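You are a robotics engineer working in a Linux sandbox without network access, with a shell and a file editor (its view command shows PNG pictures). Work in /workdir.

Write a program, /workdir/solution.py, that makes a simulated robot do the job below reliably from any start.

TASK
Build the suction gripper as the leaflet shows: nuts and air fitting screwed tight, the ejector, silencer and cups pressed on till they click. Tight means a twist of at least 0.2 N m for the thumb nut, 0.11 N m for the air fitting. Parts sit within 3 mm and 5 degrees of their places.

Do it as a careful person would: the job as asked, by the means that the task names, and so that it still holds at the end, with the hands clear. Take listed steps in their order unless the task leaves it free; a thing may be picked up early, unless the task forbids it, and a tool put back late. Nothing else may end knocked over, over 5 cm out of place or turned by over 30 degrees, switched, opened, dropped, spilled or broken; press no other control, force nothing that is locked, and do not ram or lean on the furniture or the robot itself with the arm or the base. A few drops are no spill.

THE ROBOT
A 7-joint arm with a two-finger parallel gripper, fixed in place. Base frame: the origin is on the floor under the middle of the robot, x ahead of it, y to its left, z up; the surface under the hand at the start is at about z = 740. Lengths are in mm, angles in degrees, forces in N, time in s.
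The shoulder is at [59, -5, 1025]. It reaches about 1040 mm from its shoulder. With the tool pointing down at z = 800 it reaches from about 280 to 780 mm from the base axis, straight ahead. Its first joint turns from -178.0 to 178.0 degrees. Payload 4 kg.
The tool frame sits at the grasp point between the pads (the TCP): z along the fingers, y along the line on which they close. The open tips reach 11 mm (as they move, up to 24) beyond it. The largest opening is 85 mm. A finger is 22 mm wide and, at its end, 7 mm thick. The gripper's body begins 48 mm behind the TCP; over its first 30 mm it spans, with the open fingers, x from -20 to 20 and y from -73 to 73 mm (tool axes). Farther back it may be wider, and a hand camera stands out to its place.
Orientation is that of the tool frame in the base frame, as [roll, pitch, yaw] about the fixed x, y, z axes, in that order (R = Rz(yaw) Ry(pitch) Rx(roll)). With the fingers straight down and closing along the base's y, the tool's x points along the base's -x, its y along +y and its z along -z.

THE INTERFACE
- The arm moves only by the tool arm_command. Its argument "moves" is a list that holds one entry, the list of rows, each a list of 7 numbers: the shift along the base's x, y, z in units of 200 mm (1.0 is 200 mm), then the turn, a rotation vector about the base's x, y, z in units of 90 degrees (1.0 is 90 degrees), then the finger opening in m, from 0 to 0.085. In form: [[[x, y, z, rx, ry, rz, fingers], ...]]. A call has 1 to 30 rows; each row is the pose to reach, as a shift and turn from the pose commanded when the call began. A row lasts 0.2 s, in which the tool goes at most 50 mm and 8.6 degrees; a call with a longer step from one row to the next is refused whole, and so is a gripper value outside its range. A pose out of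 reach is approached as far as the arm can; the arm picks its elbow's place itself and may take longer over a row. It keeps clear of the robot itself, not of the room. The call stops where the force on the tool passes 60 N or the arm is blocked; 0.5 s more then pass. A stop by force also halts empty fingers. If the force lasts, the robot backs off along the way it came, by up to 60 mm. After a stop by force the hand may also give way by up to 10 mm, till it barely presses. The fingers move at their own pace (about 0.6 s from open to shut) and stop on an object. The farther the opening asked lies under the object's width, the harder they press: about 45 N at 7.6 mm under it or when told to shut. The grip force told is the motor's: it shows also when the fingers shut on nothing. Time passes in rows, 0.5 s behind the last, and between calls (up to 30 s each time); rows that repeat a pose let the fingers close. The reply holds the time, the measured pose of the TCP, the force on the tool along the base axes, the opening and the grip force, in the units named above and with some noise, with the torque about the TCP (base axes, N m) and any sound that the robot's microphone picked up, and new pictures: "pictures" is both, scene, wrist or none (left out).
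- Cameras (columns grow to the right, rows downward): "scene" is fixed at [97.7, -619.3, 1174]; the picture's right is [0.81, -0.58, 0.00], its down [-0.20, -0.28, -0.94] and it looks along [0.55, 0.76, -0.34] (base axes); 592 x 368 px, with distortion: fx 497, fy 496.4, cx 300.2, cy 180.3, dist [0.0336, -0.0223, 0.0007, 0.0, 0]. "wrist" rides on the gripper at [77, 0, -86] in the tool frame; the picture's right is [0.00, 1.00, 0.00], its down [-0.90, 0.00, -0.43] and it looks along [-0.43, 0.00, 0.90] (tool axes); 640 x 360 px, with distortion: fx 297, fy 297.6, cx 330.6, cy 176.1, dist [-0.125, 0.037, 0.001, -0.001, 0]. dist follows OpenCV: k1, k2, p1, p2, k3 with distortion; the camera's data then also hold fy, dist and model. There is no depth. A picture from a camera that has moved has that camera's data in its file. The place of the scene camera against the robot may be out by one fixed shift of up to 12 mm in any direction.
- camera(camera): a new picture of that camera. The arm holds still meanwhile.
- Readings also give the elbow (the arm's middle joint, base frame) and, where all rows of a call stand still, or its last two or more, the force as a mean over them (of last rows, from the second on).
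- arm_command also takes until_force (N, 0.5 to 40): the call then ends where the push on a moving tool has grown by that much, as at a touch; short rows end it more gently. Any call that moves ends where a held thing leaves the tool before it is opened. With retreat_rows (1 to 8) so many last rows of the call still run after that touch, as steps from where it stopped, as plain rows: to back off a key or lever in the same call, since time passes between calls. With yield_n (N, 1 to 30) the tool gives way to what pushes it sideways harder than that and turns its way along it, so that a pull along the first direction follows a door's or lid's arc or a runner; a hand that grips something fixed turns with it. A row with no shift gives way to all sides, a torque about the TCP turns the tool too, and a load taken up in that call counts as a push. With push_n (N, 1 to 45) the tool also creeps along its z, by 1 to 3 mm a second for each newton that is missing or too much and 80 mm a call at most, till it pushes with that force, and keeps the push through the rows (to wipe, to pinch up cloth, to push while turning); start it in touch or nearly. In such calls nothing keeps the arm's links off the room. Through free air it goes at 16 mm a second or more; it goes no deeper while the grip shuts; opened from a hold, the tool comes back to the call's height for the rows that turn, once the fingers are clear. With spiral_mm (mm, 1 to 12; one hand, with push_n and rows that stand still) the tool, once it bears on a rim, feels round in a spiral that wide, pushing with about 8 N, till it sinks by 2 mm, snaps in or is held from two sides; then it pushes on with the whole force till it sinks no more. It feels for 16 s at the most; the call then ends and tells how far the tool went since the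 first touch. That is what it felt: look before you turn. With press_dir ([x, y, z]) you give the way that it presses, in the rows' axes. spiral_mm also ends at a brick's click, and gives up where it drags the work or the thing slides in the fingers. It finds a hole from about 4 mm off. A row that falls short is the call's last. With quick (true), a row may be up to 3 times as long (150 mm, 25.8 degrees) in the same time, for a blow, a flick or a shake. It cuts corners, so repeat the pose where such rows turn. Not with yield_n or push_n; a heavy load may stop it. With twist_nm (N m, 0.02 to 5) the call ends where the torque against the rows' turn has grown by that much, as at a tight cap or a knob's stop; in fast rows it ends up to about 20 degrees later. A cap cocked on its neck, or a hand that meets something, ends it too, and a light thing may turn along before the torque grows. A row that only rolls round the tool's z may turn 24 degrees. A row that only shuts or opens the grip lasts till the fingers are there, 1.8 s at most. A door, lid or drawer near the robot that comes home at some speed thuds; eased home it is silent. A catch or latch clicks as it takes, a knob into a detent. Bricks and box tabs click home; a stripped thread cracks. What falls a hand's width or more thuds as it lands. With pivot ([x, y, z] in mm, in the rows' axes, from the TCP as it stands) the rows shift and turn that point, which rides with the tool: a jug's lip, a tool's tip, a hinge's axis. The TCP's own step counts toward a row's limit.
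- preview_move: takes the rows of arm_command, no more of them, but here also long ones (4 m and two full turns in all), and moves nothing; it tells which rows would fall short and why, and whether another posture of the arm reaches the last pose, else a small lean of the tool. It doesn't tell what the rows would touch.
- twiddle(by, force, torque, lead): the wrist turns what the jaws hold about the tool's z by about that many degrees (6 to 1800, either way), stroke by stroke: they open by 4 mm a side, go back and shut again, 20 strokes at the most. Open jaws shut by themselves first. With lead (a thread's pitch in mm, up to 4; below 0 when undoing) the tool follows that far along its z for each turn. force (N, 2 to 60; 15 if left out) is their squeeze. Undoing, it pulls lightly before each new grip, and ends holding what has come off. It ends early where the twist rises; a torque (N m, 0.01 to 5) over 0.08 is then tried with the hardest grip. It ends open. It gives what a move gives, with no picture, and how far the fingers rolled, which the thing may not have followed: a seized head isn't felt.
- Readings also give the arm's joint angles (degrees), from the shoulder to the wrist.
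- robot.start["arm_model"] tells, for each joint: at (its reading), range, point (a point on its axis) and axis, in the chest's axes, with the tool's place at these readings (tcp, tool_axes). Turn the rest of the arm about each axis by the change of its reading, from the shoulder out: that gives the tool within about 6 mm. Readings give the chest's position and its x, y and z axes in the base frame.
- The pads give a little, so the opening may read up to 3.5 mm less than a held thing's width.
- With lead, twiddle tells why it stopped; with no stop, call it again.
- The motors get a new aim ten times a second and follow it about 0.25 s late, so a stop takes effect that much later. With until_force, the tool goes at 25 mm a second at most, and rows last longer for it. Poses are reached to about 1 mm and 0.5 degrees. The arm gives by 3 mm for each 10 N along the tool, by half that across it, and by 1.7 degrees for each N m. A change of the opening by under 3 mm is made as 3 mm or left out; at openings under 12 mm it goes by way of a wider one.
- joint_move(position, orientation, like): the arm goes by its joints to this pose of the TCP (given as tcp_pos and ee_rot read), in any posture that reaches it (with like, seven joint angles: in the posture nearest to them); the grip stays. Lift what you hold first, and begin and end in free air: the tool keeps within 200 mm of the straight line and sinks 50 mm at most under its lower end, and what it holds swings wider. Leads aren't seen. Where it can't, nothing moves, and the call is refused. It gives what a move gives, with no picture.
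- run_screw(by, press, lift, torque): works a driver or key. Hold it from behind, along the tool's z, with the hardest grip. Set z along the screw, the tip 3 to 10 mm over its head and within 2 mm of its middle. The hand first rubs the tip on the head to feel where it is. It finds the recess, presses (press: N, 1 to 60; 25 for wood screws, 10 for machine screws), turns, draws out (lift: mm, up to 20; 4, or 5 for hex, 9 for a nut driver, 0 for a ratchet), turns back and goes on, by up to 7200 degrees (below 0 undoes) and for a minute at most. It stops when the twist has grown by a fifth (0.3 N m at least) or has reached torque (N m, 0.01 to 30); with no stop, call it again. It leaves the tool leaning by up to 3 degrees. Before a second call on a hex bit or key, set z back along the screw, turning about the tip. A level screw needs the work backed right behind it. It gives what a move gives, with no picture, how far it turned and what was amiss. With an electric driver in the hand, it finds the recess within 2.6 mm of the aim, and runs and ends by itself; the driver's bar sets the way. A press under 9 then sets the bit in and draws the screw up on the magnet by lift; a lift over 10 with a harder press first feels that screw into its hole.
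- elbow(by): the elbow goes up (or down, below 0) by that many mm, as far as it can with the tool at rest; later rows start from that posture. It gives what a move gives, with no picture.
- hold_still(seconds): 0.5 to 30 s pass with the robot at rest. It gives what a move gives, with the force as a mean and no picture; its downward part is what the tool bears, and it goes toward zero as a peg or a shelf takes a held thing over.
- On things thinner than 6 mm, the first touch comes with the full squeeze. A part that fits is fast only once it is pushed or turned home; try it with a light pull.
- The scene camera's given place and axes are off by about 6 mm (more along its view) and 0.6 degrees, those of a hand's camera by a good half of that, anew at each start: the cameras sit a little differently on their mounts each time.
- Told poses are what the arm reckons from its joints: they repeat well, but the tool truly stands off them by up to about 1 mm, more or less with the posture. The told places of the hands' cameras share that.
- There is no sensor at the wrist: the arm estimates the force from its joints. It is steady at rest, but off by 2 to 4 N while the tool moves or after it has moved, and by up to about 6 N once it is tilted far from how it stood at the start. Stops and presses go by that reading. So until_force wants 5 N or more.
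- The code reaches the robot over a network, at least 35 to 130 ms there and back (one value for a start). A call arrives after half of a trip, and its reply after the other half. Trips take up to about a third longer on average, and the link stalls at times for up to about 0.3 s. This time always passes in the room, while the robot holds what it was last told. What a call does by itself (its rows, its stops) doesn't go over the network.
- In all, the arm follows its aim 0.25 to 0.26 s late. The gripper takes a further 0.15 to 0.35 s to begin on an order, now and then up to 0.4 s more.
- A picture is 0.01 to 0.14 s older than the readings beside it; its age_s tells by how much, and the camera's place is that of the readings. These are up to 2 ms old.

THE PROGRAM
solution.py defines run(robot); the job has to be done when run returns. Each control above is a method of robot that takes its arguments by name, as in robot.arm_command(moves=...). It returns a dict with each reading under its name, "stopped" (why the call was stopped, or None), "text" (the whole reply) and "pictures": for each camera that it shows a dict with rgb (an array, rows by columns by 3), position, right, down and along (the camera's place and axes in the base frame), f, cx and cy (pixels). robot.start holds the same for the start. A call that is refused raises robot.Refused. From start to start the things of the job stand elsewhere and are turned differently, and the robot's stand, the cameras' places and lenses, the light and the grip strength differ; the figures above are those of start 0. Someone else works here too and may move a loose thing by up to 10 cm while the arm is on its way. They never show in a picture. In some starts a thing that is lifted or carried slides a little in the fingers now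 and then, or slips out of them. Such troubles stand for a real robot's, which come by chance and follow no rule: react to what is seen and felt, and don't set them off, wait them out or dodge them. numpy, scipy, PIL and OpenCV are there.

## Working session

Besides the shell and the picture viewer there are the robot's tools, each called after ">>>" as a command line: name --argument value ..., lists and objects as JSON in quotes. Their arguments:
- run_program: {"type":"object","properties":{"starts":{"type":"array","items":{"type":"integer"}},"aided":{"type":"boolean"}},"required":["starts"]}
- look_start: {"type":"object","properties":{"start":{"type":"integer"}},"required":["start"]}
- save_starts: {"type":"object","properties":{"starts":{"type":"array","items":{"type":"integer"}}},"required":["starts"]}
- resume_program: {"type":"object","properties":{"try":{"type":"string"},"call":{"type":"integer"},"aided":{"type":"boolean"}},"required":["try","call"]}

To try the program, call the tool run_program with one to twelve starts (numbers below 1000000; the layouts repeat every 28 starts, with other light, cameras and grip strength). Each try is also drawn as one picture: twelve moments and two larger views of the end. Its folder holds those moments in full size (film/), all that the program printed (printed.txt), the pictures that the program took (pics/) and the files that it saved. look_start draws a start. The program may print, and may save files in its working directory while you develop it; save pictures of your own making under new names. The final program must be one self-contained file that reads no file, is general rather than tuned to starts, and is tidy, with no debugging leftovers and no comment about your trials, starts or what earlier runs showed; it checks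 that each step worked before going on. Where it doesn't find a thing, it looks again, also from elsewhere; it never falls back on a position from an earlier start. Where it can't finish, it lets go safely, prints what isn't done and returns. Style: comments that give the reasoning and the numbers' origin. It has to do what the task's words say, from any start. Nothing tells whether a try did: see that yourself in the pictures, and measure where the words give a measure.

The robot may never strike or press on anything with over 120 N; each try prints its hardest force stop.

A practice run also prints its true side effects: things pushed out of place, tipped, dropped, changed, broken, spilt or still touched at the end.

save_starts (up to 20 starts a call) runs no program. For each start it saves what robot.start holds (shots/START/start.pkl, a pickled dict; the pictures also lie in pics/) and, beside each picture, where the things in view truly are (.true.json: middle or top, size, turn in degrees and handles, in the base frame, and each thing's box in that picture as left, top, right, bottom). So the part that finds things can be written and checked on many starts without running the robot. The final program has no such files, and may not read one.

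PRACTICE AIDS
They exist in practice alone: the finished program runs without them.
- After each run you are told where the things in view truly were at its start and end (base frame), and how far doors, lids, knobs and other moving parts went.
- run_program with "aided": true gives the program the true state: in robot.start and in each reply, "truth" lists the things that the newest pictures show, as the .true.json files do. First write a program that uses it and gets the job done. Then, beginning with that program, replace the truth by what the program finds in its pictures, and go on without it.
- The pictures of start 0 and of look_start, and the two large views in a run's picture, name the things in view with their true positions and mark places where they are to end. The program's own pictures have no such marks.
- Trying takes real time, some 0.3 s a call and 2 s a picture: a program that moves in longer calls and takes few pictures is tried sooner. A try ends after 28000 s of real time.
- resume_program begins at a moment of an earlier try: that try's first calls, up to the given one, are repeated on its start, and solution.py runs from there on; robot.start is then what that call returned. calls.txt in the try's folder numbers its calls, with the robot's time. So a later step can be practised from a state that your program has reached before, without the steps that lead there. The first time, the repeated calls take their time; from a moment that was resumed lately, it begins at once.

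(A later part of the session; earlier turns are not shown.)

```bash
cd /workdir && cat src/10_geometry.py src/20_hand.py src/70_eyes.py
```

```text
from collections import defaultdict
from contextlib import suppress
from functools import cache

import cv2
import numpy as np
from scipy.spatial.transform import Rotation, Slerp

UP = np.array([0.0, 0.0, 1.0])


class Unfinished(Exception):
    """A step that could not be done."""


class Mishap(Exception):
    """Something that calls for a new look and a new try."""


# ---------------------------------------------------------------- geometry

def unit(v):
    v = np.asarray(v, float)
    return v / np.maximum(np.linalg.norm(v, axis=-1, keepdims=True), 1e-12)


def norm(v):
    return np.linalg.norm(v, axis=-1)


def wrap(degrees):
    return (degrees + 180.0) % 360.0 - 180.0


def angle(a, b):
    return np.degrees(np.arccos(np.clip(np.sum(unit(a) * unit(b), -1), -1, 1)))


def turn(rotvec):
    """Rotation matrix of a rotation vector in degrees."""
    return Rotation.from_rotvec(rotvec, degrees=True).as_matrix()


def turn_vector(matrix):
    return Rotation.from_matrix(matrix).as_rotvec(degrees=True)


def yawed(degrees):
    return turn(np.multiply.outer(degrees, UP))


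def heading(degrees):
    a = np.radians(degrees)
    return np.stack([np.cos(a), np.sin(a), 0 * a], -1)


def bearing(v):
    return np.degrees(np.arctan2(v[..., 1], v[..., 0]))


def shortest_turn(a, b):
    """Rotation vector that takes direction a to direction b."""
    return unit(np.cross(a, b)) * angle(a, b)[..., None]


def basis(axis):
    """Two unit vectors across an axis."""
    helper = np.where(np.abs(axis[..., 2:3]) < 0.7, UP, [1.0, 0.0, 0.0])
    first = unit(np.cross(helper, axis))
    return first, np.cross(axis, first)


def hand_down(yaw, lean=0.0):
    """Fingers down with the camera towards `yaw`; a lean swings the fingers that way."""
    return yawed(yaw) @ turn([0.0, -lean, 0.0]) @ np.diag([1.0, -1.0, -1.0])


def lean_and_yaw(rot):
    """Splits a tool orientation into a lean (rotation vector) of an upright hand and its yaw."""
    lean = shortest_turn(-UP, rot[:, 2])
    return lean, bearing(turn(-lean) @ rot[:, 0])


class Frame:
    """A rigid pose: origin and axes in the base frame."""

    def __init__(self, origin, axes):
        self.origin, self.axes = np.array(origin, float), np.array(axes, float)

    def to_base(self, points):
        return np.asarray(points, float) @ self.axes.T + self.origin

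    def to_local(self, points):
        return (np.asarray(points, float) - self.origin) @ self.axes

    def nudged(self, step):
        """Shifted by step[:3] (mm) and turned by step[3:] (degrees), in base axes."""
        return Frame(self.origin + step[:3], turn(step[3:]) @ self.axes)

    def both_ways(self):
        return [self, Frame(self.origin, self.axes @ yawed(180))]

    def to_local_frame(self, frame):
        return Frame(self.to_local(frame.origin), self.axes.T @ frame.axes)

    def to_base_frame(self, frame):
        return Frame(self.to_base(frame.origin), self.axes @ frame.axes)

    @property
    def yaw(self):
        return bearing(self.axes[:, 0])


# ---------------------------------------------------------------- the hand and the arm

def tip_reach(opening):
    """How far the finger tips stand beyond the TCP: 11 mm open, 24 mm shut. Each pad swings
    on a 57.5 mm link whose pivot is 5.7 mm off the middle."""
    return np.sqrt(57.5 ** 2 - (opening / 2 - 5.7) ** 2) - 33.2


def hand_boxes(opening):
    """The hand as boxes (x0, x1, y0, y1, z0, z1) in the tool frame, measured in side views."""
    h, t = opening / 2, tip_reach(opening)
    knuckle = max(h + 33, 66)
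    finger = [(-11, 11, h, h + 7.5, t - 38, t),                      # pad
              (-10, 10, h + 7, h + 13, t - 38, t - 12),              # its backing
              (-14, 14, h + 2, h + 21, t - 46, t - 37),              # finger joint
              (-15, 15, h + 2, h + 31, t - 58, t - 43),
              (-20, 20, h + 2, (h + 33 + knuckle) / 2, t - 76, t - 56),
              (-20, 20, 10, knuckle + 2, -100, t - 74)]              # links
    mirrored = [(x0, x1, -y1, -y0, z0, z1) for x0, x1, y0, y1, z0, z1 in finger]
    return np.array(finger + mirrored + [
        (-20, 20, -38, 38, -100, -48),                               # palm
        (-39, 39, -39, 39, -250, -94),                               # motor
        (-50, 50, -50, 50, -360, -250),                              # wrist
        (-60, -36, -20, 20, -125, -76),                              # box opposite the camera
        (38, 102, -24, 24, -128, -88), (78, 100, -24, 24, -90, -80),  # camera and its bracket
        (36, 82, -45, 45, -178, -136)], float)                       # the arm's vision module


def box_corners(box):
    return np.array([(x, y, z) for x in box[:2] for y in box[2:4] for z in box[4:]])


def hand_points(opening, spacing=1.0):
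    """Points on the faces of the hand's boxes, closest at the finger tips."""
    points = []
    for box in hand_boxes(opening):
        gap = spacing * np.interp(tip_reach(opening) - box[5], [0, 100, 250], [4, 11, 25])
        lines = [np.linspace(a, b, int((b - a) / gap) + 2) for a, b in box.reshape(3, 2)]
        block = np.stack(np.meshgrid(*lines), -1).reshape(-1, 3)
        on_face = (block == box[::2]).any(1) | (block == box[1::2]).any(1)
        points.append(block[on_face & ((block[:, 2] > -180) | (box[5] < -180))])
    return np.vstack(points)


class Arm:
    """The robot's calls, in absolute poses."""

    def __init__(self, robot):
        self.robot, self.clicks = robot, 0
        self.read(robot.start)
        self.aim = self.tool
        self.opening = min(85.0, self.width)
        model = robot.start["arm_model"]
        joints = np.array(model["point"]) + robot.start["chest position"]
        self.shoulder = np.array([joints[0, 0], joints[0, 1], joints[1, 2]])
        self.upper_arm = norm(joints[3] - joints[1])
        self.forearm = norm(joints[5] - joints[3])
        self.hand = norm(self.pos - joints[5])

    def read(self, reply):
        self.reply = reply
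        self.pos = np.array(reply["tcp_pos"], float)
        self.rot = Rotation.from_euler("xyz", reply["ee_rot"], degrees=True).as_matrix()
        self.width = reply["grip_width"]
        self.force = np.array(reply.get("mean force", reply["wrist_force"]), float)
        self.clicks += any(sound in str(reply.get("heard")) for sound in ("snap", "click"))
        self.joints = np.array(reply["joint angles"], float)
        self.fell_short = any(key.startswith("out of reach") for key in reply)
        self.stopped = reply["stopped"] or ("a pose is out of reach" if self.fell_short else None)

    def call(self, control, **arguments):
        try:
            self.read(getattr(self.robot, control)(**arguments))
        except self.robot.Refused as refusal:
            raise Mishap(f"the robot refused a call: {refusal}") from refusal
        self.aim = self.tool

    def unwind(self, pos, rot):
        """Goes by the joints to a pose in the posture that all the planning counts on: the arm in
        one upright plane with the elbow on top."""
        self.call("joint_move", position=pos.tolist(),
                  orientation=Rotation.from_matrix(rot).as_euler("xyz", degrees=True).tolist(),
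                  like=[float(bearing(pos - self.shoulder)), 20, 0, 90, 0, 60, 0])

    def posture(self, pos, rot):
        """With the elbow up: the arm's stretch (1 is straight), the wrist's bend and the last
        joint's angle. Takes arrays of poses."""
        reach = pos - self.hand * rot[..., 2] - self.shoulder
        stretch = norm(reach) / (self.upper_arm + self.forearm)
        along = unit(reach)
        span = np.minimum(stretch, 0.999)[..., None] * (self.upper_arm + self.forearm)
        run = (self.upper_arm ** 2 - self.forearm ** 2 + span ** 2) / (2 * span)
        rise = np.sqrt(np.maximum(self.upper_arm ** 2 - run ** 2, 0))
        forearm = unit((span - run) * along - rise * unit(UP - along[..., 2:] * along))
        hinge = np.cross(forearm, rot[..., 2])
        side = np.where(np.sum(hinge * np.cross(UP, along), -1) < 0, -1.0, 1.0)
        hinge = hinge * side[..., None]
        roll = np.arctan2(np.sum(hinge * rot[..., 0], -1), -np.sum(hinge * rot[..., 1], -1))
        return stretch, side * angle(forearm, rot[..., 2]), np.degrees(roll)

    def reaches(self, pos, rot):
        """Whether poses lie well inside the ranges of the elbow and the two last joints."""
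        stretch, bend, roll = self.posture(pos, rot)
        return (stretch < 0.988) & (stretch > 0.345) & (bend > 12) & (bend < 112) & (np.abs(roll) < 158)

    def follow(self, poses, rest=1, picture=False, **options):
        """Runs through the poses, one row each, and rests for some rows on the last one.
        Returns False where the robot stopped on the way."""
        poses = poses + [poses[-1]] * rest
        while poses:
            aim, rows = self.aim, []
            while poses and len(rows) < 30 and norm(turn_vector(poses[0][1] @ aim.axes.T)) < 165:
                last = Frame(*poses.pop(0))
                rows.append([*(last.origin - aim.origin) / 200, *turn_vector(last.axes @ aim.axes.T) / 90,
                             self.opening / 1000])
            self.call("arm_command", moves=[np.array(rows).tolist()],
                      pictures="wrist" if picture and not poses else "none", **options)
            if self.stopped:
                if "on the row's line" in self.stopped:
                    way = unit(last.origin - aim.origin)
                    self.keep_aim(Frame(aim.origin + way * (way @ (self.pos - aim.origin)), last.axes))
                return False
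            self.keep_aim(last)
        return True

    def keep_aim(self, aim):
        """Rows count from the commanded pose, round which the tool scatters by 0.4 mm. Answering
        that scatter in full would double it, so only a quarter of each miss is taken over."""
        miss = np.concatenate([self.pos - aim.origin, turn_vector(self.rot @ aim.axes.T)])
        if norm(miss) < 2.5:
            self.aim = aim.nudged(miss / 4)

    def line(self, pos, rot=None, step=45.0, **options):
        """A straight move in rows of at most `step` mm and 8 degrees."""
        aim = self.aim
        shift = np.asarray(pos, float) - aim.origin
        twist = np.zeros(3) if rot is None else turn_vector(rot @ aim.axes.T)
        count = max(1, int(np.ceil(max(norm(shift) / step, norm(twist) / 8))))
        return self.follow([(aim.origin + shift * k / count, turn(twist * k / count) @ aim.axes)
                            for k in range(1, count + 1)], **options)

    def shift(self, by, **options):
        return self.line(self.aim.origin + by, **options)

    def route(self, end_pos, end_rot):
        """The level stretch of a way to a pose. It swings round the shoulder, so that the wrist
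        never comes nearer than at the ends, and the hand turns the way that keeps the last joint
        inside its range."""
        ends = []
        for pos, rot in ((self.pos, self.rot), (end_pos, end_rot)):
            side = bearing(pos - self.shoulder)
            lean, yaw = lean_and_yaw(yawed(-side) @ rot)
            ends.append(np.array([side, norm((pos - self.shoulder)[:2]), pos[2], *lean, yaw]))
        roll = self.joints[6]
        roll += wrap(self.posture(self.pos, self.rot)[2] - roll)
        wanted = self.posture(end_pos, end_rot)[2] - roll
        ends[1][6] = ends[0][6] + wanted + wrap(ends[1][6] - ends[0][6] - wanted)
        side, radius, height, *lean, yaw = np.linspace(*ends, 25).T
        pos = self.shoulder * [1, 1, 0] + radius[:, None] * heading(side) + height[:, None] * UP
        return pos, yawed(side) @ turn(np.column_stack(lean)) @ hand_down(yaw)

    def within_reach(self, pos, rot):
        """Poses drawn towards the shoulder or away from it as far as the elbow needs."""
        reach = pos - self.hand * rot[..., 2] - self.shoulder
        nearest, farthest = np.sqrt(np.maximum(
            (np.array([[0.345], [0.988]]) * (self.upper_arm + self.forearm)) ** 2 - reach[:, 2] ** 2, 0))
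        level = reach * [1, 1, 0]
        return pos + unit(level) * (np.clip(norm(level), nearest, farthest) - norm(level))[:, None]

    def along(self, lines, **options):
        """Runs along lines of poses in rows that are as long as allowed (50 mm, 8.6 degrees).
        Where one line meets the next it rests for a row, so as not to cut the corner."""
        poses = [(self.aim.origin, self.aim.axes)]
        for pos, rot in lines:
            pos, rot = np.vstack([poses[-1][0], pos]), Rotation.from_matrix([poses[-1][1], *rot])
            rows = np.maximum(norm(np.diff(pos, axis=0)) / 42, np.degrees((rot[1:] * rot[:-1].inv()).magnitude()) / 8)
            time = np.concatenate([[0], np.cumsum(rows + 1e-6)])
            if time[-1] > 0.01:
                ticks = np.linspace(0, time[-1], int(time[-1]) + 2)
                places = np.column_stack([np.interp(ticks, time, p) for p in pos.T])
                poses += zip(places, Slerp(time, rot)(ticks).as_matrix())
        return self.follow(poses[2:] or poses, **options)

    def set_fingers(self, opening, **options):
        self.opening = opening
        return self.shift(0, rest=0, **options)

    @property
    def tool(self):
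        return Frame(self.pos, self.rot)


# ---------------------------------------------------------------- moving about and looking

BENCH_LEVEL = 740.0                          # as the task gives it; a touch then tells it exactly
MOUNT_DOUBT = (3, 3, 3, 0.6, 0.6, 0.6)       # mm and degrees
PLATE_DOUBT = (10, 10, 10, 20, 20, 5)        # it may lean on something


class Rover:
    """The arm on the bench: it moves clear of what is known and takes the pictures that tell more."""

    def __init__(self, robot):
        self.arm, self.bench = Arm(robot), Bench()
        self.camera = Camera(robot.start["pictures"]["wrist"], self.arm.tool)
        self.load = np.zeros((0, 3))         # points of what the hand holds, in tool axes

    def surroundings(self):
        bench = self.bench
        return Relief(bench, bench.board.frame.origin, (420, 540), 3, bench.loose + bench.fitted, clutter=True)

    def go_home(self):
        """High over the bench, in the arm's plain posture."""
        arm = self.arm
        pos = np.array([[*arm.pos[:2], max(arm.pos[2], 1000)]])
        arm.line(arm.within_reach(pos, arm.rot[None])[0])
        with suppress(Mishap):
            arm.unwind(arm.shoulder + [430, 50, 40], hand_down(0.0, 12))

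    def go(self, pos, rot, **options):
        """Travels to a pose; if the arm's posture does not allow that, by way of its plain one."""
        arm = self.arm
        if abs(arm.joints[2]) > 40:          # the elbow has swung aside to spare the last joint
            arm.call("elbow", by=300)
        if not self.travel(pos, rot, **options) and arm.fell_short:
            self.go_home()
            self.travel(pos, rot, **options)
        if arm.stopped:
            raise Mishap(arm.stopped)

    def travel(self, pos, rot, **options):
        """To a pose by a way that passes 15 mm over all that is known, and no higher: what slips
        out of the fingers should not fall far."""
        arm = self.arm
        places, turns = arm.route(pos, rot)
        if self.bench.clutter is not None:
            points = np.vstack([hand_points(max(arm.width, 1), 1.5), hand_points(max(arm.opening, arm.width, 1), 1.5), self.load])
            rise = self.surroundings().rise(places[:, None] + points @ turns.transpose(0, 2, 1), 12) + 15
            heights = places[:, 2] + np.maximum(rise, 0)
            heights = np.minimum(np.maximum.accumulate(heights), np.maximum.accumulate(heights[::-1])[::-1])
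            if rise.max() > 0:               # rows cut corners, so it rises a step early and sinks a step late
                places[:, 2] = np.max([heights, np.r_[heights[1:], 0], np.r_[0, heights[:-1]]], 0)
        places = arm.within_reach(places, turns)
        return arm.along([(places[:1], turns[:1]), (places, turns), ([pos], [rot])], **options)

    def view(self):
        """The picture that came with the last move, or a new one."""
        arm = self.arm
        if not arm.reply.get("pictures"):
            arm.shift(0, rest=0, picture=True)
        return View(self.camera, arm.reply["pictures"]["wrist"]["rgb"], arm.tool, max(arm.width, 1))

    def look(self, target, offset, lean=12, yaw=None):
        """Takes a picture that has the target at `offset` in the camera's axes, or farther off
        where things are in the hand's way. The hand leans as the arm's reach needs it."""
        arm, mount = self.arm, self.camera.mount
        yaw = bearing(target - arm.shoulder) if yaw is None else yaw
        relief = self.surroundings() if self.bench.clutter is not None else None
        for change in sorted(range(-30, 50, 4), key=abs):
            rot = hand_down(yaw, lean + change)
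            for farther in np.arange(1, 2.5, 0.1):
                pos = target - rot @ mount.to_base(farther * np.array(offset))
                if relief is None or relief.rise(pos + hand_points(85, 1.5) @ rot.T, 12) < -15:
                    break
            if 0.38 < arm.posture(pos, rot)[0] < 0.96:
                break
        arm.opening = 85.0
        with suppress(Mishap):               # a picture from where it stopped serves too
            self.go(pos, rot, rest=2, picture=True)
        return self.view()

    def look_round(self, place, distance):
        """Three views of a place from different sides."""
        return [self.look(place, np.array(way) * distance) for way in ((-0.4, -0.25, 1), (0, 0.4, 1.1), (0.4, -0.25, 1))]

    def survey(self, spread=1.0, twist=0.0):
        """Twelve overlapping views of the board and the bench round it."""
        board = self.bench.board
        return [self.look(board.at((spread * x, spread * y * way)), (0, -30, 270), lean, board.frame.yaw + twist)
                for x, lean, way in ((-150, 8, 1), (0, 18, -1), (160, 30, 1)) for y in (-280, -95, 95, 280)]

    def take_stock(self):
        """Calibrates the camera on the manifold and maps the bench."""
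        arm, bench = self.arm, self.bench
        self.go_home()
        ahead = np.array([arm.shoulder[0] + 510, arm.shoulder[1] + 75, BENCH_LEVEL])
        for aside in ([0, 0, 0], [90, -110, 0], [-60, 130, 0], [90, 130, 0]):
            far = [self.look(ahead + aside + [0, side, 0], (0, -90, 430), yaw=0) for side in (-110, 110)]
            close = self.calibrate(far, ahead)
            if close:
                break
        else:
            raise Unfinished("the manifold was not found")
        self.balance(close)
        for view in far + close:
            view.refresh()
        bench.board.search(far, ahead, (480, 640), bench.manifold.frame.origin[2] - 38)
        bench.board.frame = min(bench.board.frame.both_ways(), key=lambda frame: abs(frame.yaw))
        bench.board.fit(far, (10, 10, 0.1, 0.05, 0.05, 3), (12, 6, 3))
        self.touch_manifold()
        views = self.survey()
        bench.manifold.fit(far + close + views, (3, 3, 0.01, 0.05, 0.05, 1), (3, 2, 1.2), mount_doubt=MOUNT_DOUBT)
        bench.board.frame.origin[2] = bench.manifold.frame.origin[2] - 38
        if bench.board.fit(views, (5, 5, 0.01, 0.01, 0.01, 2), (5, 3, 2)) < 0.4:
            bench.board.locate(views, ahead, (480, 640), bench.board.frame.origin[2:], (10, 10, 0.01, 0.01, 0.01, 3))
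            bench.board.frame = min(bench.board.frame.both_ways(), key=lambda frame: abs(frame.yaw))
        bench.plate.locate(views, bench.board.frame.origin, (300, 440), [bench.level + 24], PLATE_DOUBT)
        bench.map_clutter(views + far)
        bench.find_parts(views, bench.board.frame.origin, 600)

    def calibrate(self, far, ahead):
        """Finds the manifold in two far views, and corrects the camera's mount from three close ones
        between which the hand only turns about its own axis. Returns those, or None if it failed."""
        arm, manifold, camera = self.arm, self.bench.manifold, self.camera
        top = BENCH_LEVEL + 48
        camera.mount = camera.told_mount
        for view in far:
            view.refresh()
        manifold.search(far, ahead, (360, 460), top)
        rough = manifold.frame.origin
        if max(manifold.locate([view], rough, (150, 150), [top], (10, 10, 10, 1, 1, 5)) for view in far) < 0.4:
            return None
        frames, close = [], []
        for yaw in bearing(rough - arm.shoulder) + np.array([-100, 0, 100]):
            self.go(arm.within_reach(rough[None] + 100 * UP, hand_down(yaw)[None])[0], hand_down(yaw), rest=3, picture=True)
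            close.append(self.view())
            manifold.locate(close[-1:], rough, (150, 150), [top], (10, 10, 10, 1, 1, 5))
            frames.append(manifold.frame)
        # Each view puts the manifold off its true place by the mount's error, turned with the hand.
        rows = np.vstack([np.hstack([np.eye(3), -view.tool.axes]) for view in close] + [[0, 0, 1, 0, 0, 0]])
        solution = np.linalg.lstsq(rows, np.hstack([frame.origin for frame in frames] + [top]), rcond=None)[0]
        manifold.frame = Frame(solution[:3], frames[1].axes)
        camera.mount = Frame(camera.mount.origin + solution[3:], camera.mount.axes)
        for view in far + close:
            view.refresh()
        return close if manifold.fit(far + close, (3, 3, 1, 1, 1, 1), (3, 2, 1.2), mount_doubt=MOUNT_DOUBT) > 0.6 else None

    def balance(self, views):
        """Takes the board round the manifold, the commonest thing there, as neutral grey."""
        grid = level_grid((0, 0), (135, 80), 3, -38)
        ring = self.bench.manifold.frame.to_base(grid[(np.abs(grid[..., :2]) > (105, 72)).any(-1)])
        colours = np.vstack([sample(view.rgb, view.project(ring))[view.sees(ring)] for view in views]) + 8.0
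        colours = colours[colours.mean(1) > np.percentile(colours.mean(1), 40)]
        self.camera.neutral = np.median(colours / colours.mean(1, keepdims=True), 0).astype(np.float32)

    def touch_manifold(self):
        """Pictures leave heights least sure; a touch with the shut tips ties them to the arm's."""
        arm, manifold = self.arm, self.bench.manifold
        arm.opening = 0.0
        top = manifold.at(PLATE_PLACE, tip_reach(0))
        arm.line(top + 12 * UP, rest=3)
        if arm.line(top - 10 * UP, step=1.2, rest=0, until_force=6) or arm.fell_short:
            raise Mishap("the manifold's top was not felt")
        manifold.frame = Frame([*manifold.frame.origin[:2], arm.pos[2] - tip_reach(0)], yawed(manifold.frame.yaw))
        arm.shift(90 * UP)
```

```bash
cd /workdir && cat src/65_plan.py src/80_fetch.py; cat exp/dev.py
```

```text
# ---------------------------------------------------------------- choosing grasps

# What a grasp is for: to fit the part, to stand it up on the board, or to lay it there so that
# the next grasp can stand it up.
FIT, STAND, LAY = 0, 1, 2


class Grasp:
    """A pose of the hand, with the width of what it takes and the opening it comes with."""

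    def __init__(self, pos, rot, width, opening, cost, purpose=FIT, drop=0.0):
        self.pos, self.rot, self.width, self.opening = pos, rot, width, opening
        self.cost, self.purpose, self.drop = cost, purpose, drop


def ways_in(rot):
    """The steepest direction along which open fingers slide past what is between them."""
    return unit(UP - rot[..., 2:, 1] * rot[..., 1])


def doubt_of(points):
    """The clearance that points of the hand keep from the ground: the hand's shape is known
    best at the tips."""
    return np.interp(points[:, 2], [-50, 5], [5, 1.2])


class Room:
    """Rates poses of the hand near a place by the room round it and by the arm's reach."""

    # Cost by the margin (mm) that is kept from the sides of known things, and from the larger
    # things' guessed shape, which the hand may feel its way into if there is no other way.
    KNOWN = {0: 7, 1.5: 4, 3: 2, 6: 0.7, 12: 0}
    GUESSED = {-30: 16, -16: 11, -6: 6, 3: 2, 12: 0}

    def __init__(self, arm, bench, centre, half=(260, 260), cell=1.0, leave_out=()):
        self.arm = arm
        parts = [part for part in bench.loose + bench.fitted if part not in leave_out]
        slabs = [slab for slab in (bench.board, bench.manifold, bench.plate) if slab not in leave_out]
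        self.known = Relief(bench, centre, half, cell, parts, slabs)
        self.guessed = Relief(bench, centre, np.add(half, 100), 3, [], [], clutter=True)

    def reach_cost(self, pos, rot):
        stretch, bend, roll = self.arm.posture(pos, rot)
        cost = 3 * ramp(stretch, 0.92, 0.98) + 3 * ramp(stretch, 0.42, 0.345) + 2 * ramp(np.abs(roll), 110, 158)
        return np.where(self.arm.reaches(pos, rot) & self.arm.reaches(pos + 30 * ways_in(rot), rot), cost, np.inf)

    def room_cost(self, pos, rot, points):
        """For poses of a hand that has these points, on the last 20 mm of its way in."""
        cost = np.zeros(len(pos))
        tips = np.flatnonzero(points[:, 2] > points[:, 2].max() - 5)
        for first in range(0, len(pos), 200000 // len(points)):
            batch = slice(first, first + 200000 // len(points))
            placed = pos[batch, None] + points @ rot[batch].transpose(0, 2, 1) - doubt_of(points)[:, None] * UP
            placed = np.hstack([placed] + [placed[:, tips] + back * ways_in(rot[batch])[:, None] for back in (8, 20)])
            for relief, prices, worst in ((self.known, self.KNOWN, np.inf), (self.guessed, self.GUESSED, 25)):
                cells, price = relief.cells(placed), np.full(len(placed), worst, float)
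                for margin in prices:
                    price[(relief.with_margin(margin)[cells] < placed[..., 2]).all(1)] = prices[margin]
                cost[batch] += price
        return cost

    def cost(self, pos, rot, width, opening):
        """The whole cost of poses at which the fingers move between two openings."""
        cost = self.reach_cost(pos, rot)
        fine = np.isfinite(cost)
        shut = hand_points(width)
        cost[fine] += self.room_cost(pos[fine], rot[fine], np.vstack([hand_points(opening), shut[shut[:, 2] > 10]]))
        return cost


@cache
def holds_for(kind):
    """Ways in which a part can sit between the pads, its axis slanting in their plane: the axis
    and the middle in tool axes, the width, the cost, the purpose and the drop at letting go."""
    places = np.linspace(-1, 1, 31) * min(30, kind.length + 1)
    slant, x, z = (grid.ravel() for grid in np.meshgrid(np.arange(-180, 180, 10), places, places))
    axes = np.column_stack([np.sin(np.radians(slant)), 0 * x, -np.cos(np.radians(slant))])
    heights = np.arange(0.25, kind.length, 0.5)
    radii = kind.radius_at(heights)
    line = np.column_stack([x, z])[:, None] + (heights - kind.length / 2)[:, None] * axes[:, None, ::2]
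    outside = np.maximum(np.abs(line[..., 0]) - 11, line[..., 1])     # of the pad; z counts from its tip
    radius = np.max(radii * (outside < 1.5), 1)
    touching = (outside < -1) & (radii > radius[:, None] - kind.give)
    contact = 0.5 * touching.sum(1)
    good = contact >= 4
    axes, radius, contact, touching = axes[good], radius[good], contact[good], touching[good]
    widths = 2 * np.round(radius * 2) / 2
    centres = np.column_stack([x[good], 0 * radius, z[good] + tip_reach(widths)])
    off_middle = np.abs(np.sum(touching * (heights - kind.length / 2), 1) / touching.sum(1))
    cost = 5 * ramp(contact, 13, 4) + 0.06 * off_middle + 2 * ramp(np.min(np.where(touching, outside[good], 0), 1), -6, -1)
    # How far the hand would reach below the part when that stands on the board, or lies on it.
    sides = np.cross(axes, [0, 1, 0]) * -np.sign(axes[:, :1] + 1e-9)
    ups = axes * np.where(kind.either_end & (axes[:, 2:] > 0), -1, 1)
    below = np.zeros((2, len(axes)))
    for width in np.unique(widths):
        corners = np.vstack([box_corners(box) for box in hand_boxes(width)])
        for row, (up, depth) in enumerate(((ups, kind.length / 2), (sides, kind.radius))):
            lowest = np.min(up @ corners.T - 1.5 * doubt_of(corners), 1) - np.sum(up * centres, 1)
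            below[row, widths == width] = np.maximum(-lowest - depth, 0)[widths == width]
    stands = below[0] <= kind.may_drop
    drops = np.where(stands, below[0], below[1])
    cost += np.where(stands, 12 + 4 * ramp(ups[:, 2], -0.7, 0), 24) + 0.4 * drops
    good = stands | (below[1] <= 3)
    return [column[good] for column in (axes, centres, widths, cost, np.where(stands, STAND, LAY), drops)]


def turns_that_align(tool_axes, axis, closing):
    """Orientations of the tool that bring axes in its xz plane onto `axis`, its y onto `closing`."""
    y = np.broadcast_to([0.0, 1.0, 0.0], tool_axes.shape)
    there = np.stack(np.broadcast_arrays(axis, closing, np.cross(axis, closing)), -1)
    return there @ np.stack([tool_axes, y, np.cross(tool_axes, y)], -2)


def plan_grasp(room, part, failed, lean=0.0):
    """The cheapest grasp of a loose part, keeping away from those that failed. One that stands is
    taken for fitting by a hand with that lean."""
    kind = part.kind
    axes, centres, widths, costs, purposes, drops = holds_for(kind)
    if part.stands:
        for rank, height in enumerate(kind.grips):
            width = 2 * kind.radius_at(np.arange(height, kind.length, 0.25)).max()
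            axis = hand_down(0.0, lean)[2]
            centre = tip_reach(width) * UP + (kind.length / 2 - height - 11 * abs(axis[0])) * axis
            axes, centres = np.vstack([axes, axis]), np.vstack([centres, centre])
            widths, costs = np.append(widths, width), np.append(costs, 0.7 * rank)
            purposes, drops = np.append(purposes, FIT), np.append(drops, 0)
    level = unit(np.cross(part.axis, UP + 1e-6))
    closings = heading(np.arange(0, 360, 15)) @ np.array([level, np.cross(part.axis, level), UP])
    closings = closings[np.abs(closings[:, 2]) < 0.72]
    slants, slant_of = np.unique(np.round(axes, 6), axis=0, return_inverse=True)
    turns = turns_that_align(slants[:, None], part.axis, closings)
    holds, ways = np.nonzero(turns[slant_of.ravel(), :, 2, 2] < -0.45)
    rot = turns[slant_of.ravel()[holds], ways]
    pos = part.centre - np.einsum("nij,nj->ni", rot, centres[holds])
    base = costs[holds] + 3 * np.abs(rot[:, 2, 1]) + 1.5 * (1 - rot[:, 2, 2] ** 2)
    for grasp in failed:
        base += 10 * ((angle(rot[..., 2], grasp.rot[:, 2]) < 12) & (np.abs(rot[..., 1] @ grasp.rot[:, 1]) > 0.95)
                      & (norm(pos - grasp.pos) < 25))
    best, reach = None, room.reach_cost(pos, rot)
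    for width in np.unique(widths):
        for gap, price in ((13, 0), (7, 2)):
            # The tips alone sort out most; of each orientation the best three are then rated in full.
            picks = np.flatnonzero((widths[holds] == width) & (base + reach + price < (best.cost if best else np.inf)))
            tips = np.vstack([box_corners(box)[1::2] for box in (*hand_boxes(width + gap)[[0, 6]], *hand_boxes(width)[[0, 6]])])
            rough = base[picks] + room.room_cost(pos[picks], rot[picks], tips)
            family = (slant_of.ravel()[holds[picks]] * 24 + ways[picks])[np.isfinite(rough)]
            picks, rough = picks[np.isfinite(rough)], rough[np.isfinite(rough)]
            order = np.lexsort((rough, family))
            picks = picks[order[np.arange(len(order)) - np.searchsorted(family[order], family[order]) < 3]]
            total = base[picks] + price + room.cost(pos[picks], rot[picks], width, width + gap)
            if len(picks) and total.min() < (best.cost if best else np.inf):
                k = picks[total.argmin()]
                best = Grasp(pos[k], rot[k], width, width + gap, total.min(), purposes[holds[k]], drops[holds[k]])
    return best


def cost_of_raising(room, kind, centres, axes):
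    """How hard it is to take parts that lie level so that they can be stood up: the hand has to
    come over their upper ends, at about 50 degrees to their axes."""
    choices = []
    for side in (-1, 1):
        rot = turns_that_align(turn([0, -50 * side, 0]) @ -UP, axes, side * np.cross(axes, UP))
        choices.append(room.cost(centres + 5 * UP - 22 * rot[..., 2], rot, 2 * kind.radius, 2 * kind.radius + 13))
    return np.min(choices, 0)


def plan_put_down(arm, bench, held, grasp):
    """The hand's pose that stands or lays a held part on a free spot of the board."""
    board = bench.board.frame
    room = Room(arm, bench, board.origin, (380, 520), 2.0)
    flat = np.abs(room.known.heights - board.origin[2]) < 1.5
    space = 2 * cv2.distanceTransform(flat.astype(np.uint8), cv2.DIST_L2, 5)
    spots = room.known.grid[::9, ::9].reshape(-1, 3) + 10 * UP
    reach = norm((spots - arm.shoulder)[:, :2])
    price = (8 * ramp(space[::9, ::9].ravel(), 65, 15) + 0.005 * norm(spots - arm.pos)
             + 5 * ramp(reach, 620, 700) + 3 * ramp(reach, 420, 320) + 99 * (space[::9, ::9].ravel() < held.kind.radius + 5))
    best = np.argsort(price)[:60]
    closings, opening = heading(np.arange(0, 360, 15)), 2 * held.kind.radius + 12
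    if grasp.purpose != LAY:
        rot, height = turns_that_align(held.axis, UP, closings), held.kind.length / 2
    else:
        rot, height = turns_that_align(held.axis, np.cross(UP, closings) * np.sign(held.axis[0]), closings), held.kind.radius
    spot, way = np.repeat(best, len(rot)), np.tile(np.arange(len(rot)), len(best))
    pos = spots[spot] + (height + grasp.drop) * UP - rot[way] @ held.centre
    total = price[spot] + room.cost(pos, rot[way], grasp.width, opening) + 0.004 * norm(turn_vector(rot @ arm.rot.T))[way]
    if grasp.purpose == LAY:
        total += np.minimum(cost_of_raising(room, held.kind, spots[spot] + height * UP, rot[way] @ held.axis), 30)
    k = total.argmin()
    return Grasp(pos[k], rot[way[k]], grasp.width, opening, total[k], grasp.purpose, grasp.drop)


# ---------------------------------------------------------------- getting a part into the hand

# Surveys to try in turn for a part that is missing: (spread, twist).
SEARCHES = [(1.0, 0), (1.35, 0), (1.15, 30), (0.8, -30)]


class Fetcher(Rover):
    """Finds parts, stands them up where needed, and takes them upright."""

    def __init__(self, robot):
        super().__init__(robot)
        self.held = self.grasp = None        # the part in the hand, in tool axes, and its grasp
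        self.squash = 0.0

    def inspect(self, place, distance=170):
        """Replaces what was known of the parts round a place by what three views show."""
        self.bench.find_parts(self.look_round(place, distance), place, 0.42 * distance)

    def plan(self, part, failed=(), lean=0.0, without=()):
        return plan_grasp(Room(self.arm, self.bench, part.centre, leave_out=(part, *without)), part, failed, lean)

    def choose(self, kind, failed):
        """The part of a kind to take next: one that lies on the work, else the easiest. Doubtful
        finds and parts that have been tried come last."""
        bench = self.bench

        def cost(part):
            grasp = self.plan(part, failed)
            return ((grasp.cost if grasp else 99) + 30 * ramp(part.score, 0.27, 0.2)
                    - 60 * (bench.over_manifold(part.centre) and part.score > 0.27)
                    + 8 * sum(norm(tried.pos - part.centre) < 50 for tried in failed))

        for search in [*SEARCHES, None]:
            parts = [part for part in bench.loose if part.kind is kind]
            if parts:
                return min(parts, key=cost)
            if search:
                bench.find_parts(self.survey(*search), bench.board.frame.origin, 600)
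        raise Unfinished(f"no {kind.name} was found")

    def in_the_way(self, part, grasp):
        """A neighbour that leaves no good grasp of a part, and the grasp to move that one with."""
        cost = grasp.cost if grasp else np.inf
        for other in self.bench.loose:
            if cost > 26 and other is not part and other.distance(part.centre) < 60:
                freed, moving = self.plan(part, without=(other,)), self.plan(other)
                if freed and moving and max(freed.cost, moving.cost) < cost - 10:
                    return other, moving
        return None

    def fetch(self, kind, lean):
        """Ends with a part upright in a hand that has this lean."""
        bench, failed, place = self.bench, [], None
        for _ in range(24):
            if place is None:
                place = self.choose(kind, failed).centre
            self.inspect(place)
            near = [part for part in bench.loose if part.kind is kind and norm(part.centre - place) < 45]
            if not near:                     # moved by someone, or rolled away
                self.inspect(place, 330)
                place = None
                continue
            part = min(near, key=lambda part: norm(part.centre - place))
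            grasp = self.plan(part, failed, lean)
            taken, grasp = self.in_the_way(part, grasp) or (part, grasp)
            if grasp is None:
                raise Unfinished(f"there is no room to take the {kind.name}")
            try:
                self.take(taken, grasp)
            except Mishap:
                failed.append(grasp)
                self.recover()
                place = None if len(failed) % 3 == 0 else part.centre
                continue
            # What lay on the manifold may have sunk into a bore, so it is seen anew on the board.
            if taken is part and grasp.purpose == FIT and not bench.over_manifold(part.centre):
                return
            try:
                place = self.put_down()
            except Mishap:
                place = self.recover()
            place = place if taken is part else part.centre
        raise Unfinished(f"the {kind.name} could not be taken")

    def approach(self, grasp):
        """To a grasp, feeling its way from where the hand comes near anything."""
        arm, pos, rot, way = self.arm, grasp.pos, grasp.rot, ways_in(grasp.rot)
        self.grasp, arm.opening = grasp, grasp.opening
        relief, points = self.surroundings(), pos + hand_points(grasp.opening, 1.5) @ rot.T
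        back = next((back for back in range(20, 80, 10) if relief.rise(points + back * way, 3) < 0), 80)
        self.go(arm.within_reach(pos[None] + back * way, rot[None])[0], rot)
        if arm.line(pos + 6 * way, rot, step=4, rest=1, until_force=9):
            arm.line(pos, rot, step=2, rest=2, until_force=8)
        if norm(arm.pos - pos) > 2.5:
            raise Mishap("the hand met something")

    def shut(self, squash=0.0):
        self.squash = squash
        self.arm.set_fingers(0)
        self.check_grip()

    def check_grip(self):
        """The pads give a little and a cup a lot; the sizes are known to 2 mm."""
        if not -2.5 - self.squash < self.arm.width - self.grasp.width < 2:
            raise Mishap("the fingers do not hold what they should")

    def take(self, part, grasp):
        arm = self.arm
        self.approach(grasp)
        held = part.to_local(arm.tool)
        self.shut(part.kind.squash)
        self.bench.loose.remove(part)
        held.centre[1], held.axis = 0, unit(held.axis * [1, 0, 1])         # the pads centre it
        held.centre[2] += tip_reach(arm.width) - tip_reach(grasp.width)   # and carry it along
        if part.kind.either_end and held.axis[2] > 0:
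            held.axis = -held.axis
        if not self.bench.over_manifold(part.centre):
            arm.shift(12 * UP, step=6)
        elif not arm.shift(12 * UP, step=1.5, until_force=7):
            raise Mishap("the part sits fast")
        self.held, self.load = held, held.surface(4)
        self.check_grip()

    def carry(self, pos, rot, **options):
        self.go(pos, rot, **options)
        self.check_grip()

    def put_down(self, doubt=0.0):
        """Stands or lays the held part on a free spot; it may hang lower than reckoned by `doubt`.
        Returns where it is."""
        arm, held, grasp = self.arm, self.held, self.grasp
        goal = plan_put_down(arm, self.bench, held, grasp)
        self.go(goal.pos + (10 + doubt) * UP, goal.rot, rest=2)
        arm.line(goal.pos - (0 if grasp.drop else 4) * UP, goal.rot, step=1.5, rest=2, until_force=6)
        if arm.width < 3:
            raise Mishap("the part has slipped out")
        part = held.to_base(arm.tool)
        self.release(goal.opening)
        self.bench.loose.append(part)
        return part.centre

    def release(self, opening, rise=30, **options):
        arm = self.arm
        self.held, self.grasp, self.load = None, None, np.zeros((0, 3))
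        if opening != arm.opening:
            arm.set_fingers(opening)
        arm.shift(rise * ways_in(arm.rot), step=15, **options)

    def recover(self):
        """Empties the hand after a mishap, and returns the place where the part may be."""
        arm = self.arm
        arm.shift(0, rest=3)                 # fingers that have lost their part take a moment to meet
        if self.held is not None and arm.width > 3:
            self.load = np.vstack([self.load, self.load - 20 * arm.rot[2]])
            with suppress(Mishap):
                arm.shift(25 * UP, step=5)
                return self.put_down(20)
        place = np.array([*arm.pos[:2], self.bench.level + 20])
        self.release(arm.opening or max(self.grasp.opening if self.grasp else 0, arm.width + 8))
        return place


# ================================================================ development wrapper
real_run = run
import builtins, pickle, time, os, traceback, functools
np.set_printoptions(suppress=True, precision=1, linewidth=200, legacy='1.25')
DEV = dict(resume=None, first=0, last=99, skip=())
#CONFIG


def dump_state(b):
    be = b.bench
    P = lambda p: (p.kind.name, p.centre, p.axis, p.score)
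    F = lambda f: None if f is None else (f.origin, f.axes)
    return dict(mount=F(b.camera.mount), neutral=b.camera.neutral, board=F(be.board.frame), manifold=F(be.manifold.frame), plate=F(be.plate.frame),
                loose=[P(p) for p in be.loose], seats=[SEATS.index(p) for p in be.mounted], clamped=be.clamped, clutter=be.clutter,
                lens=(b.camera.focal, b.camera.middle, b.camera.dist), geo=(b.arm.shoulder, b.arm.upper_arm, b.arm.forearm, b.arm.hand),
                extra={k: getattr(b, k) for k in getattr(b, 'KEEP', ()) if hasattr(b, k)})


def load_state(b, s):
    be = b.bench
    P = lambda t: Part([k for k in KINDS if k.name == t[0]][0], *t[1:])
    b.camera.mount, b.camera.neutral = Frame(*s['mount']), s['neutral']
    be.board.frame, be.manifold.frame, be.plate.frame = Frame(*s['board']), Frame(*s['manifold']), Frame(*s['plate'])
    be.loose, be.mounted, be.clamped, be.clutter = [P(t) for t in s['loose']], [SEATS[k] for k in s.get('seats', [])], s['clamped'], s['clutter']
    be.follow_manifold()
    for k, v in s['extra'].items():
        setattr(b, k, v)


def brief(x):
    if isinstance(x, Part): return f"<{x.kind.name} {x.centre} ax{np.round(x.axis*100).astype(int)} s{x.score:.2f}>"
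    if isinstance(x, Grasp): return f"<G{x.purpose} {x.pos} lean{angle(x.rot[:,2],-UP):.0f} yaw{lean_and_yaw(x.rot)[1]:.0f} w{x.width:.0f}/{x.opening:.0f} c{x.cost:.1f} d{x.drop:.1f}>"
    if isinstance(x, Kind): return x.name
    if isinstance(x, Seat): return f'{x.kind.name} {x.place}'
    if isinstance(x, np.ndarray): return str(x) if x.ndim == 1 and x.size < 8 else '.'
    if isinstance(x, (float, np.floating)): return f"{x:.2f}"
    if isinstance(x, (tuple, list)) and len(x) < 5: return '(' + ','.join(brief(y) for y in x) + ')'
    if isinstance(x, (int, str, bool, np.bool_)) or x is None: return str(x)
    return '.'


def run(robot):
    out = open('log.txt', 'w', buffering=1); log = []; t0 = time.time(); n = [0]; depth = [0]; events = []
    def say(*a): builtins.print(' ' * depth[0] + ' '.join(map(str, a)), file=out)
    state = None
    if DEV['resume']:
        n[0], state = pickle.loads(DEV['resume'])
        robot.start.setdefault('arm_model', state['model']); robot.start['pictures'] = dict(wrist=state['picture'])
    start = robot.start
    plain = Arm.call
    def call(self, control, **a):
        n[0] += 1
        plain(self, control, **a); r = self.reply
        log.append((n[0], control, a, {k: v for k, v in r.items() if k != 'pictures'}, bool(r.get('pictures'))))
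        known = ('time_s', 'tcp_pos', 'ee_rot', 'wrist_force', 'mean force', 'torque', 'grip_width', 'grasp_force', 'joint angles', 'elbow', 'chest', 'joints allow', 'truth', 'pictures', 'text', 'stopped')
        more = {k: v for k, v in r.items() if not k.startswith(known)}
        say(f"#{n[0]} t{r['time_s']}", control[:5], len(a['moves'][0]) if 'moves' in a else '', {k: v for k, v in a.items() if k not in ('moves', 'pictures')} or '',
            self.pos, 'F', self.force, f"w{self.width} g{r['grasp_force']}", f"Tz{r['torque'][2]} yaw{r['ee_rot'][2]}" if control == 'twiddle' or 'twist_nm' in a else '', 'PIC' if r.get('pictures') else '', more or '', (r['stopped'] or '')[:150])
        return r
    Arm.call = call
    def trace(owner, name, args=True):
        f = owner[name] if isinstance(owner, dict) else getattr(owner, name)
        @functools.wraps(f)
        def g(*a, **k):
            if args: say('>', name, *[brief(x) for x in a if brief(x) != '.'])
            depth[0] += 1
            try:
                r = f(*a, **k)
            except (Mishap, Unfinished) as e:
                if not getattr(e, 'told', 0): say('!!', name, repr(e)); events.append(f"#{n[0]} {str(e)[-22:]}"); e.told = 1
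                raise
            finally:
                depth[0] -= 1
            if brief(r) not in ('None', '.'): say('<', name, brief(r))
            return r
        owner.__setitem__(name, g) if isinstance(owner, dict) else setattr(owner, name, g)
    for name in TRACED: 
        if hasattr(Builder, name): trace(Builder, name)
    for name in ('plan_grasp', 'plan_put_down'): trace(globals(), name, False)
    fit = Slab.fit
    def slab_fit(self, views, *a, **k):
        r = fit(self, views, *a, **k); say('slab', self.half, len(views), self.frame.origin, f"yaw{self.frame.yaw:.2f} tilt{angle(self.frame.axes[:,2],UP):.1f} share{r:.2f}"); return r
    Slab.fit = slab_fit
    find = Bench.find_parts
    def find_parts(self, views, centre, radius, *a, **k):
        t = time.time(); old = list(self.loose); got = find(self, views, centre, radius, *a, **k)
        say(f"found {time.time()-t:.0f}s", *[brief(p) for p in self.loose if p not in old], '| gone', *[p.kind.name for p in old if p not in self.loose]); return got
    Bench.find_parts = find_parts
    plain_next, plain_init, steps, B = Builder.next_step, Builder.__init__, [DEV['first']], []
    def init(self, robot):
        plain_init(self, robot); B.append(self)
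        if state:
            load_state(self, state); self.arm.shoulder, self.arm.upper_arm, self.arm.forearm, self.arm.hand = state['geo']
    def next_step(self):
        step = plain_next(self)
        if self.bench.clutter is not None and not self.troubled:
            pickle.dump((n[0], dict(dump_state(self), model=start['arm_model'], picture={k: v for k, v in start['pictures']['wrist'].items() if k != 'rgb'})), open(f'state_{steps[0]}.pkl', 'wb'))
        if step is None or len(self.bench.mounted) >= DEV['last']: return None
        say('=== STEP', steps[0], step[0].__name__, *map(brief, step[1:])); steps[0] += 1
        return step
    Builder.__init__, Builder.next_step = init, next_step
    showing = Part.showing
    def shown(self, view):
        r = showing(self, view); out.write(f' [{self.kind.name[:4]} {r:.2f}]'); return r
    Part.showing = shown
    globals()['print'] = lambda *a: (say('PRINT', *a), a[0].startswith('Mishap') or builtins.print(*a))
    try:
        real_run(robot)
    except Exception as e:
        say(traceback.format_exc()); builtins.print('CRASH', repr(e)[:200])
    finally:
        pickle.dump(log, open('log.pkl', 'wb'))
        builtins.print(f"seats {len(B[0].bench.mounted)} real {time.time()-t0:.0f}", '; '.join(events)[:300])


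TRACED = ['inspect', 'choose', 'fetch', 'take', 'put_down', 'hover', 'enter', 'recover', 'survey', 'audit', 'screw', 'press', 'lay_plate', 'grip_handle', 'find_plate', 'in_the_way', 'calibrate']
```

```bash
cd /workdir && cat exp/x4.py; ls runs | tail -8; tail -60 runs/017*/log.txt | cut -c1-220; grep -n "STEP" runs/016*/log.txt
```

```text
# measures the twist that a tightened part bears: regrip, turn on, read the torque and the true turn
_screw = Builder.screw
def screw(self, seat, mouth):
    arm = self.arm
    def true():
        arm.shift(0, rest=0, picture=True)
        return [(t['turn'] if 'turn' in t else t.get('turn_deg', t.get('yaw'))) for t in arm.reply['truth'] if (seat.kind.name in t['name'] and norm(np.array(t['centre'][:2]) - arm.pos[:2]) < 9) or 'manifold' in t['name']]
    _screw(self, seat, mouth)
    builtins.print('after', true(), arm.reply['ee_rot'][2])
    arm.shift(0, rest=10); base = arm.reply['torque'][2]
    arm.set_fingers(0); arm.shift(0, rest=6); builtins.print('shut', true(), arm.width, base, arm.reply['torque'][2])
    yaw0 = arm.reply['ee_rot'][2]; out = []
    for k in range(24):
        arm.line(arm.aim.origin, yawed(-1.5) @ arm.aim.axes, rest=4)
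        out.append((round(wrap(arm.reply['ee_rot'][2] - yaw0), 1), round(arm.reply['torque'][2] - base, 2), *(true() if k % 3 == 2 else ()), *([arm.reply['heard']] if 'heard' in arm.reply else [])))
        if abs(np.mean([o[1] for o in out[-2:]])) > 1.0: break
    builtins.print('twist', seat.kind.name, out)
    arm.set_fingers(self.grasp.opening); builtins.print(true())
Builder.screw = screw
015_start38
015_start40
015_start41
015_start42
015_start8
015_start9
016_start9
017_start9
  #294 t1033.6 arm_c 16  [555.6 365.8 814.3] F [-0.1  2.4  1.6] w34.9 g0.1    
  #295 t1035.3 arm_c 5 {'until_force': 9} [555.3 365.4 799.6] F [0.4 1.4 2.2] w34.6 g0.0    
  #296 t1036.8 arm_c 5 {'until_force': 8} [555.5 365.3 793.6] F [-0.9  1.3  1.8] w34.6 g0.1    
  #297 t1038.2 arm_c 1  [555.6 365.4 794. ] F [-0.7  1.4  2.6] w22.1 g37.6    
  #298 t1039.4 arm_c 3  [556.  365.8 805.6] F [-0.4  1.4 -0.4] w22.1 g37.9    
> hover air fitting (40, 41.5)
 #299 t1043.5 arm_c 15  [645.1  90.4 841.1] F [0.4 0.9 1.2] w22.1 g37.5  PIC  
 slab [92 38] 1 [581.7 130.  797.6] yaw-91.23 tilt0.0 share0.55
 slab [95.  63.1] 1 [603.  130.2 787.6] yaw-90.94 tilt0.0 share0.66
< hover ([644.1  89.3 831.6],.)
> enter [644.1  89.3 831.6] (0.60,5) 6 True
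 #300 t1044.5 arm_c 2  [643.9  89.9 841.6] F [2.  3.3 1. ] w22.1 g37.7    
 #301 t1047.8 arm_c 16 {'until_force': 6} [644.3  89.2 829.5] F [0.5 3.3 2.7] w22.1 g37.4    stopped in row 14: the force on the tool changed by as much as was asked; the commanded pose now lies on the row's line, as far
> screw air fitting (40, 41.5) [644.1  89.3 831.6]
 #302 t1106.4 twidd  {'by': 750, 'torque': 0.18, 'lead': 1.0} [644.   89.7 827.2] F [1.3 0.7 0.6] w32.3 g0.0 Tz0.06 yaw-75.3  {'fingers rolled': 750.0, 'strokes': 6} 
 #303 t1107.4 arm_c 2  [644.   89.7 827.2] F [1.3 0.8 0.6] w32.3 g0.1    
 #304 t1146.1 twidd  {'by': 750, 'torque': 0.18, 'lead': 1.0} [643.9  88.8 826. ] F [0.7 1.7 1.1] w32.3 g0.1 Tz-0.01 yaw16.7  {'fingers rolled': 318.0, 'strokes': 5} the twist at the wrist rose to the torque asked for
 #305 t1146.9 arm_c 1  [643.9  88.8 826. ] F [0.7 1.7 1.2] w32.3 g0.0  PIC  
 #306 t1149.7 arm_c 11  [643.9  88.8 826. ] F [0.7 1.7 1.2] w32.3 g0.0    
 #307 t1151.2 arm_c 1  [643.9  88.8 826.1] F [0.7 1.7 1.3] w22.1 g38.0    
 #308 t1153.2 arm_c 7  [643.9  88.8 826.1] F [0.7 1.9 1.4] w22.1 g37.4    
 #309 t1154.0 arm_c 1  [643.9  88.8 826.1] F [0.7 1.9 1.4] w22.1 g38.0  PIC  
 #310 t1155.6 arm_c 5  [643.8  88.8 826.1] F [1.2 0.2 1.9] w22.1 g38.2    
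 #311 t1157.1 arm_c 5  [643.9  88.8 826.1] F [0.8 1.5 1.9] w22.1 g38.0    
 #312 t1158.7 arm_c 5  [643.9  88.8 826. ] F [1.3 0.7 1.2] w21.8 g37.4    
 #313 t1159.5 arm_c 1  [643.9  88.8 826. ] F [1.3 0.7 1.2] w21.8 g37.7  PIC  
 #314 t1161.0 arm_c 5  [643.9  88.8 826. ] F [1.9 1.6 1.5] w21.8 g37.8    
 #315 t1162.6 arm_c 5  [643.8  88.8 826. ] F [0.3 1.  1.8] w21.8 g37.1    
 #316 t1164.2 arm_c 5  [643.8  88.8 826. ] F [0.3 1.8 2.5] w21.8 g37.9    
 #317 t1165.0 arm_c 1  [643.8  88.8 826. ] F [0.3 1.6 2.4] w21.8 g37.9  PIC  
 #318 t1166.5 arm_c 5  [643.8  88.8 826. ] F [-0.1  0.7  1.8] w21.8 g37.9    
 #319 t1168.1 arm_c 5  [643.8  88.7 826. ] F [0.1 0.4 2.2] w21.8 g38.4    
 #320 t1169.7 arm_c 5  [643.8  88.7 826. ] F [1.  0.5 0.5] w21.8 g37.8    
 #321 t1170.4 arm_c 1  [643.8  88.7 826. ] F [0.9 0.5 0.4] w21.8 g37.3  PIC  
 #322 t1172.1 arm_c 5  [643.8  88.7 826. ] F [1.6 0.9 1.9] w21.8 g37.5    
 #323 t1173.6 arm_c 5  [643.8  88.7 826. ] F [1.2 1.7 0.8] w21.8 g38.6    
 #324 t1175.2 arm_c 5  [643.9  88.7 826. ] F [0.9 1.9 1.2] w22.1 g37.3    
 #325 t1176.0 arm_c 1  [643.9  88.7 826. ] F [0.9 2.  1.2] w22.1 g37.8  PIC  
 #326 t1177.6 arm_c 5  [643.8  88.6 826. ] F [1.3 1.4 2.1] w22.1 g37.6    
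 #327 t1179.2 arm_c 5  [643.9  88.6 826. ] F [0.9 1.8 1.2] w22.1 g37.9    
 #328 t1180.8 arm_c 5  [643.9  88.6 826. ] F [0.8 2.3 1.9] w22.1 g37.3    
 #329 t1181.5 arm_c 1  [643.8  88.6 826. ] F [0.7 2.2 1.9] w22.1 g37.8  PIC  
 #330 t1183.1 arm_c 5  [643.9  88.6 826. ] F [0.6 1.1 2.2] w22.1 g37.9    
 #331 t1184.7 arm_c 5  [643.9  88.5 826. ] F [1.1 1.4 1.2] w22.1 g38.4    
 #332 t1186.2 arm_c 5  [643.9  88.5 826. ] F [0.6 0.  0.9] w22.1 g38.1    
 #333 t1187.0 arm_c 1  [643.9  88.5 826. ] F [ 0.5 -0.   0.9] w22.1 g38.2  PIC  
 #334 t1188.6 arm_c 5  [644.   88.5 826. ] F [1.1 0.6 0.7] w22.1 g37.7    
 #335 t1190.2 arm_c 5  [644.   88.5 826. ] F [-0.2  1.4  0.3] w21.8 g37.7    
 #336 t1191.7 arm_c 5  [644.   88.4 826. ] F [1.  1.2 0.8] w21.8 g38.3    
 #337 t1192.5 arm_c 1  [644.   88.4 826. ] F [1.  1.2 0.8] w21.8 g37.9  PIC  
 #338 t1194.1 arm_c 5  [644.   88.4 826. ] F [0.8 0.2 1.3] w21.8 g37.6    
 #339 t1195.7 arm_c 5  [643.8  88.4 826. ] F [1.4 0.1 1.4] w21.8 g38.0    
 #340 t1197.2 arm_c 5  [644.   88.3 826. ] F [0.5 0.4 1.6] w21.8 g38.2    
 #341 t1198.0 arm_c 1  [644.   88.3 826. ] F [0.7 0.2 1.6] w21.8 g37.7  PIC  
 #342 t1199.2 arm_c 1  [643.7  88.5 826.1] F [1.3 1.  1.8] w34.6 g0.1    
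 #343 t1200.0 arm_c 1  [643.7  88.5 826. ] F [1.5 1.7 2. ] w34.6 g0.1  PIC  
#344 t1201.6 arm_c 5  [642.9  88.6 871. ] F [1.5 0.1 1.7] w34.6 g0.0  PIC  
 [air  1.00]PRINT The suction gripper is built.
#345 t1203.0 arm_c 4  [ 643.    88.9 1000.5] F [0.5 0.4 1. ] w34.6 g0.0    
#346 t1205.4 joint  {'position': [490.1, 50.1, 1064.8], 'orientation': [180.0, -11.999999999999991, 0.0], 'like': [6.632514615138462, 20, 0, 90, 0, 60, 0]} [ 489.8   49.9 1064.6] F [1.8 1.6 1. ] w34.6 g0.0    
1:=== STEP 11 fit thumb nut (78, -21.5)
47: [thum 1.00]=== STEP 12 fit air fitting (40, 41.5)
111: [air  1.00]=== STEP 13 fit ejector (-40, 41.5)
190: [ejec 1.00]=== STEP 14 fit silencer (-40, 41.5)
243: [sile 1.00]=== STEP 15 fit cup (-32, 4.5)
279: [cup 1.00]=== STEP 16 fit cup (32, 4.5)
313: [cup 1.00]=== STEP 17 fit cup (-32, -47.5)
346: [cup 0.99]=== STEP 18 fit cup (32, -47.5)
378: [cup 0.99]=== STEP 19 audit
```

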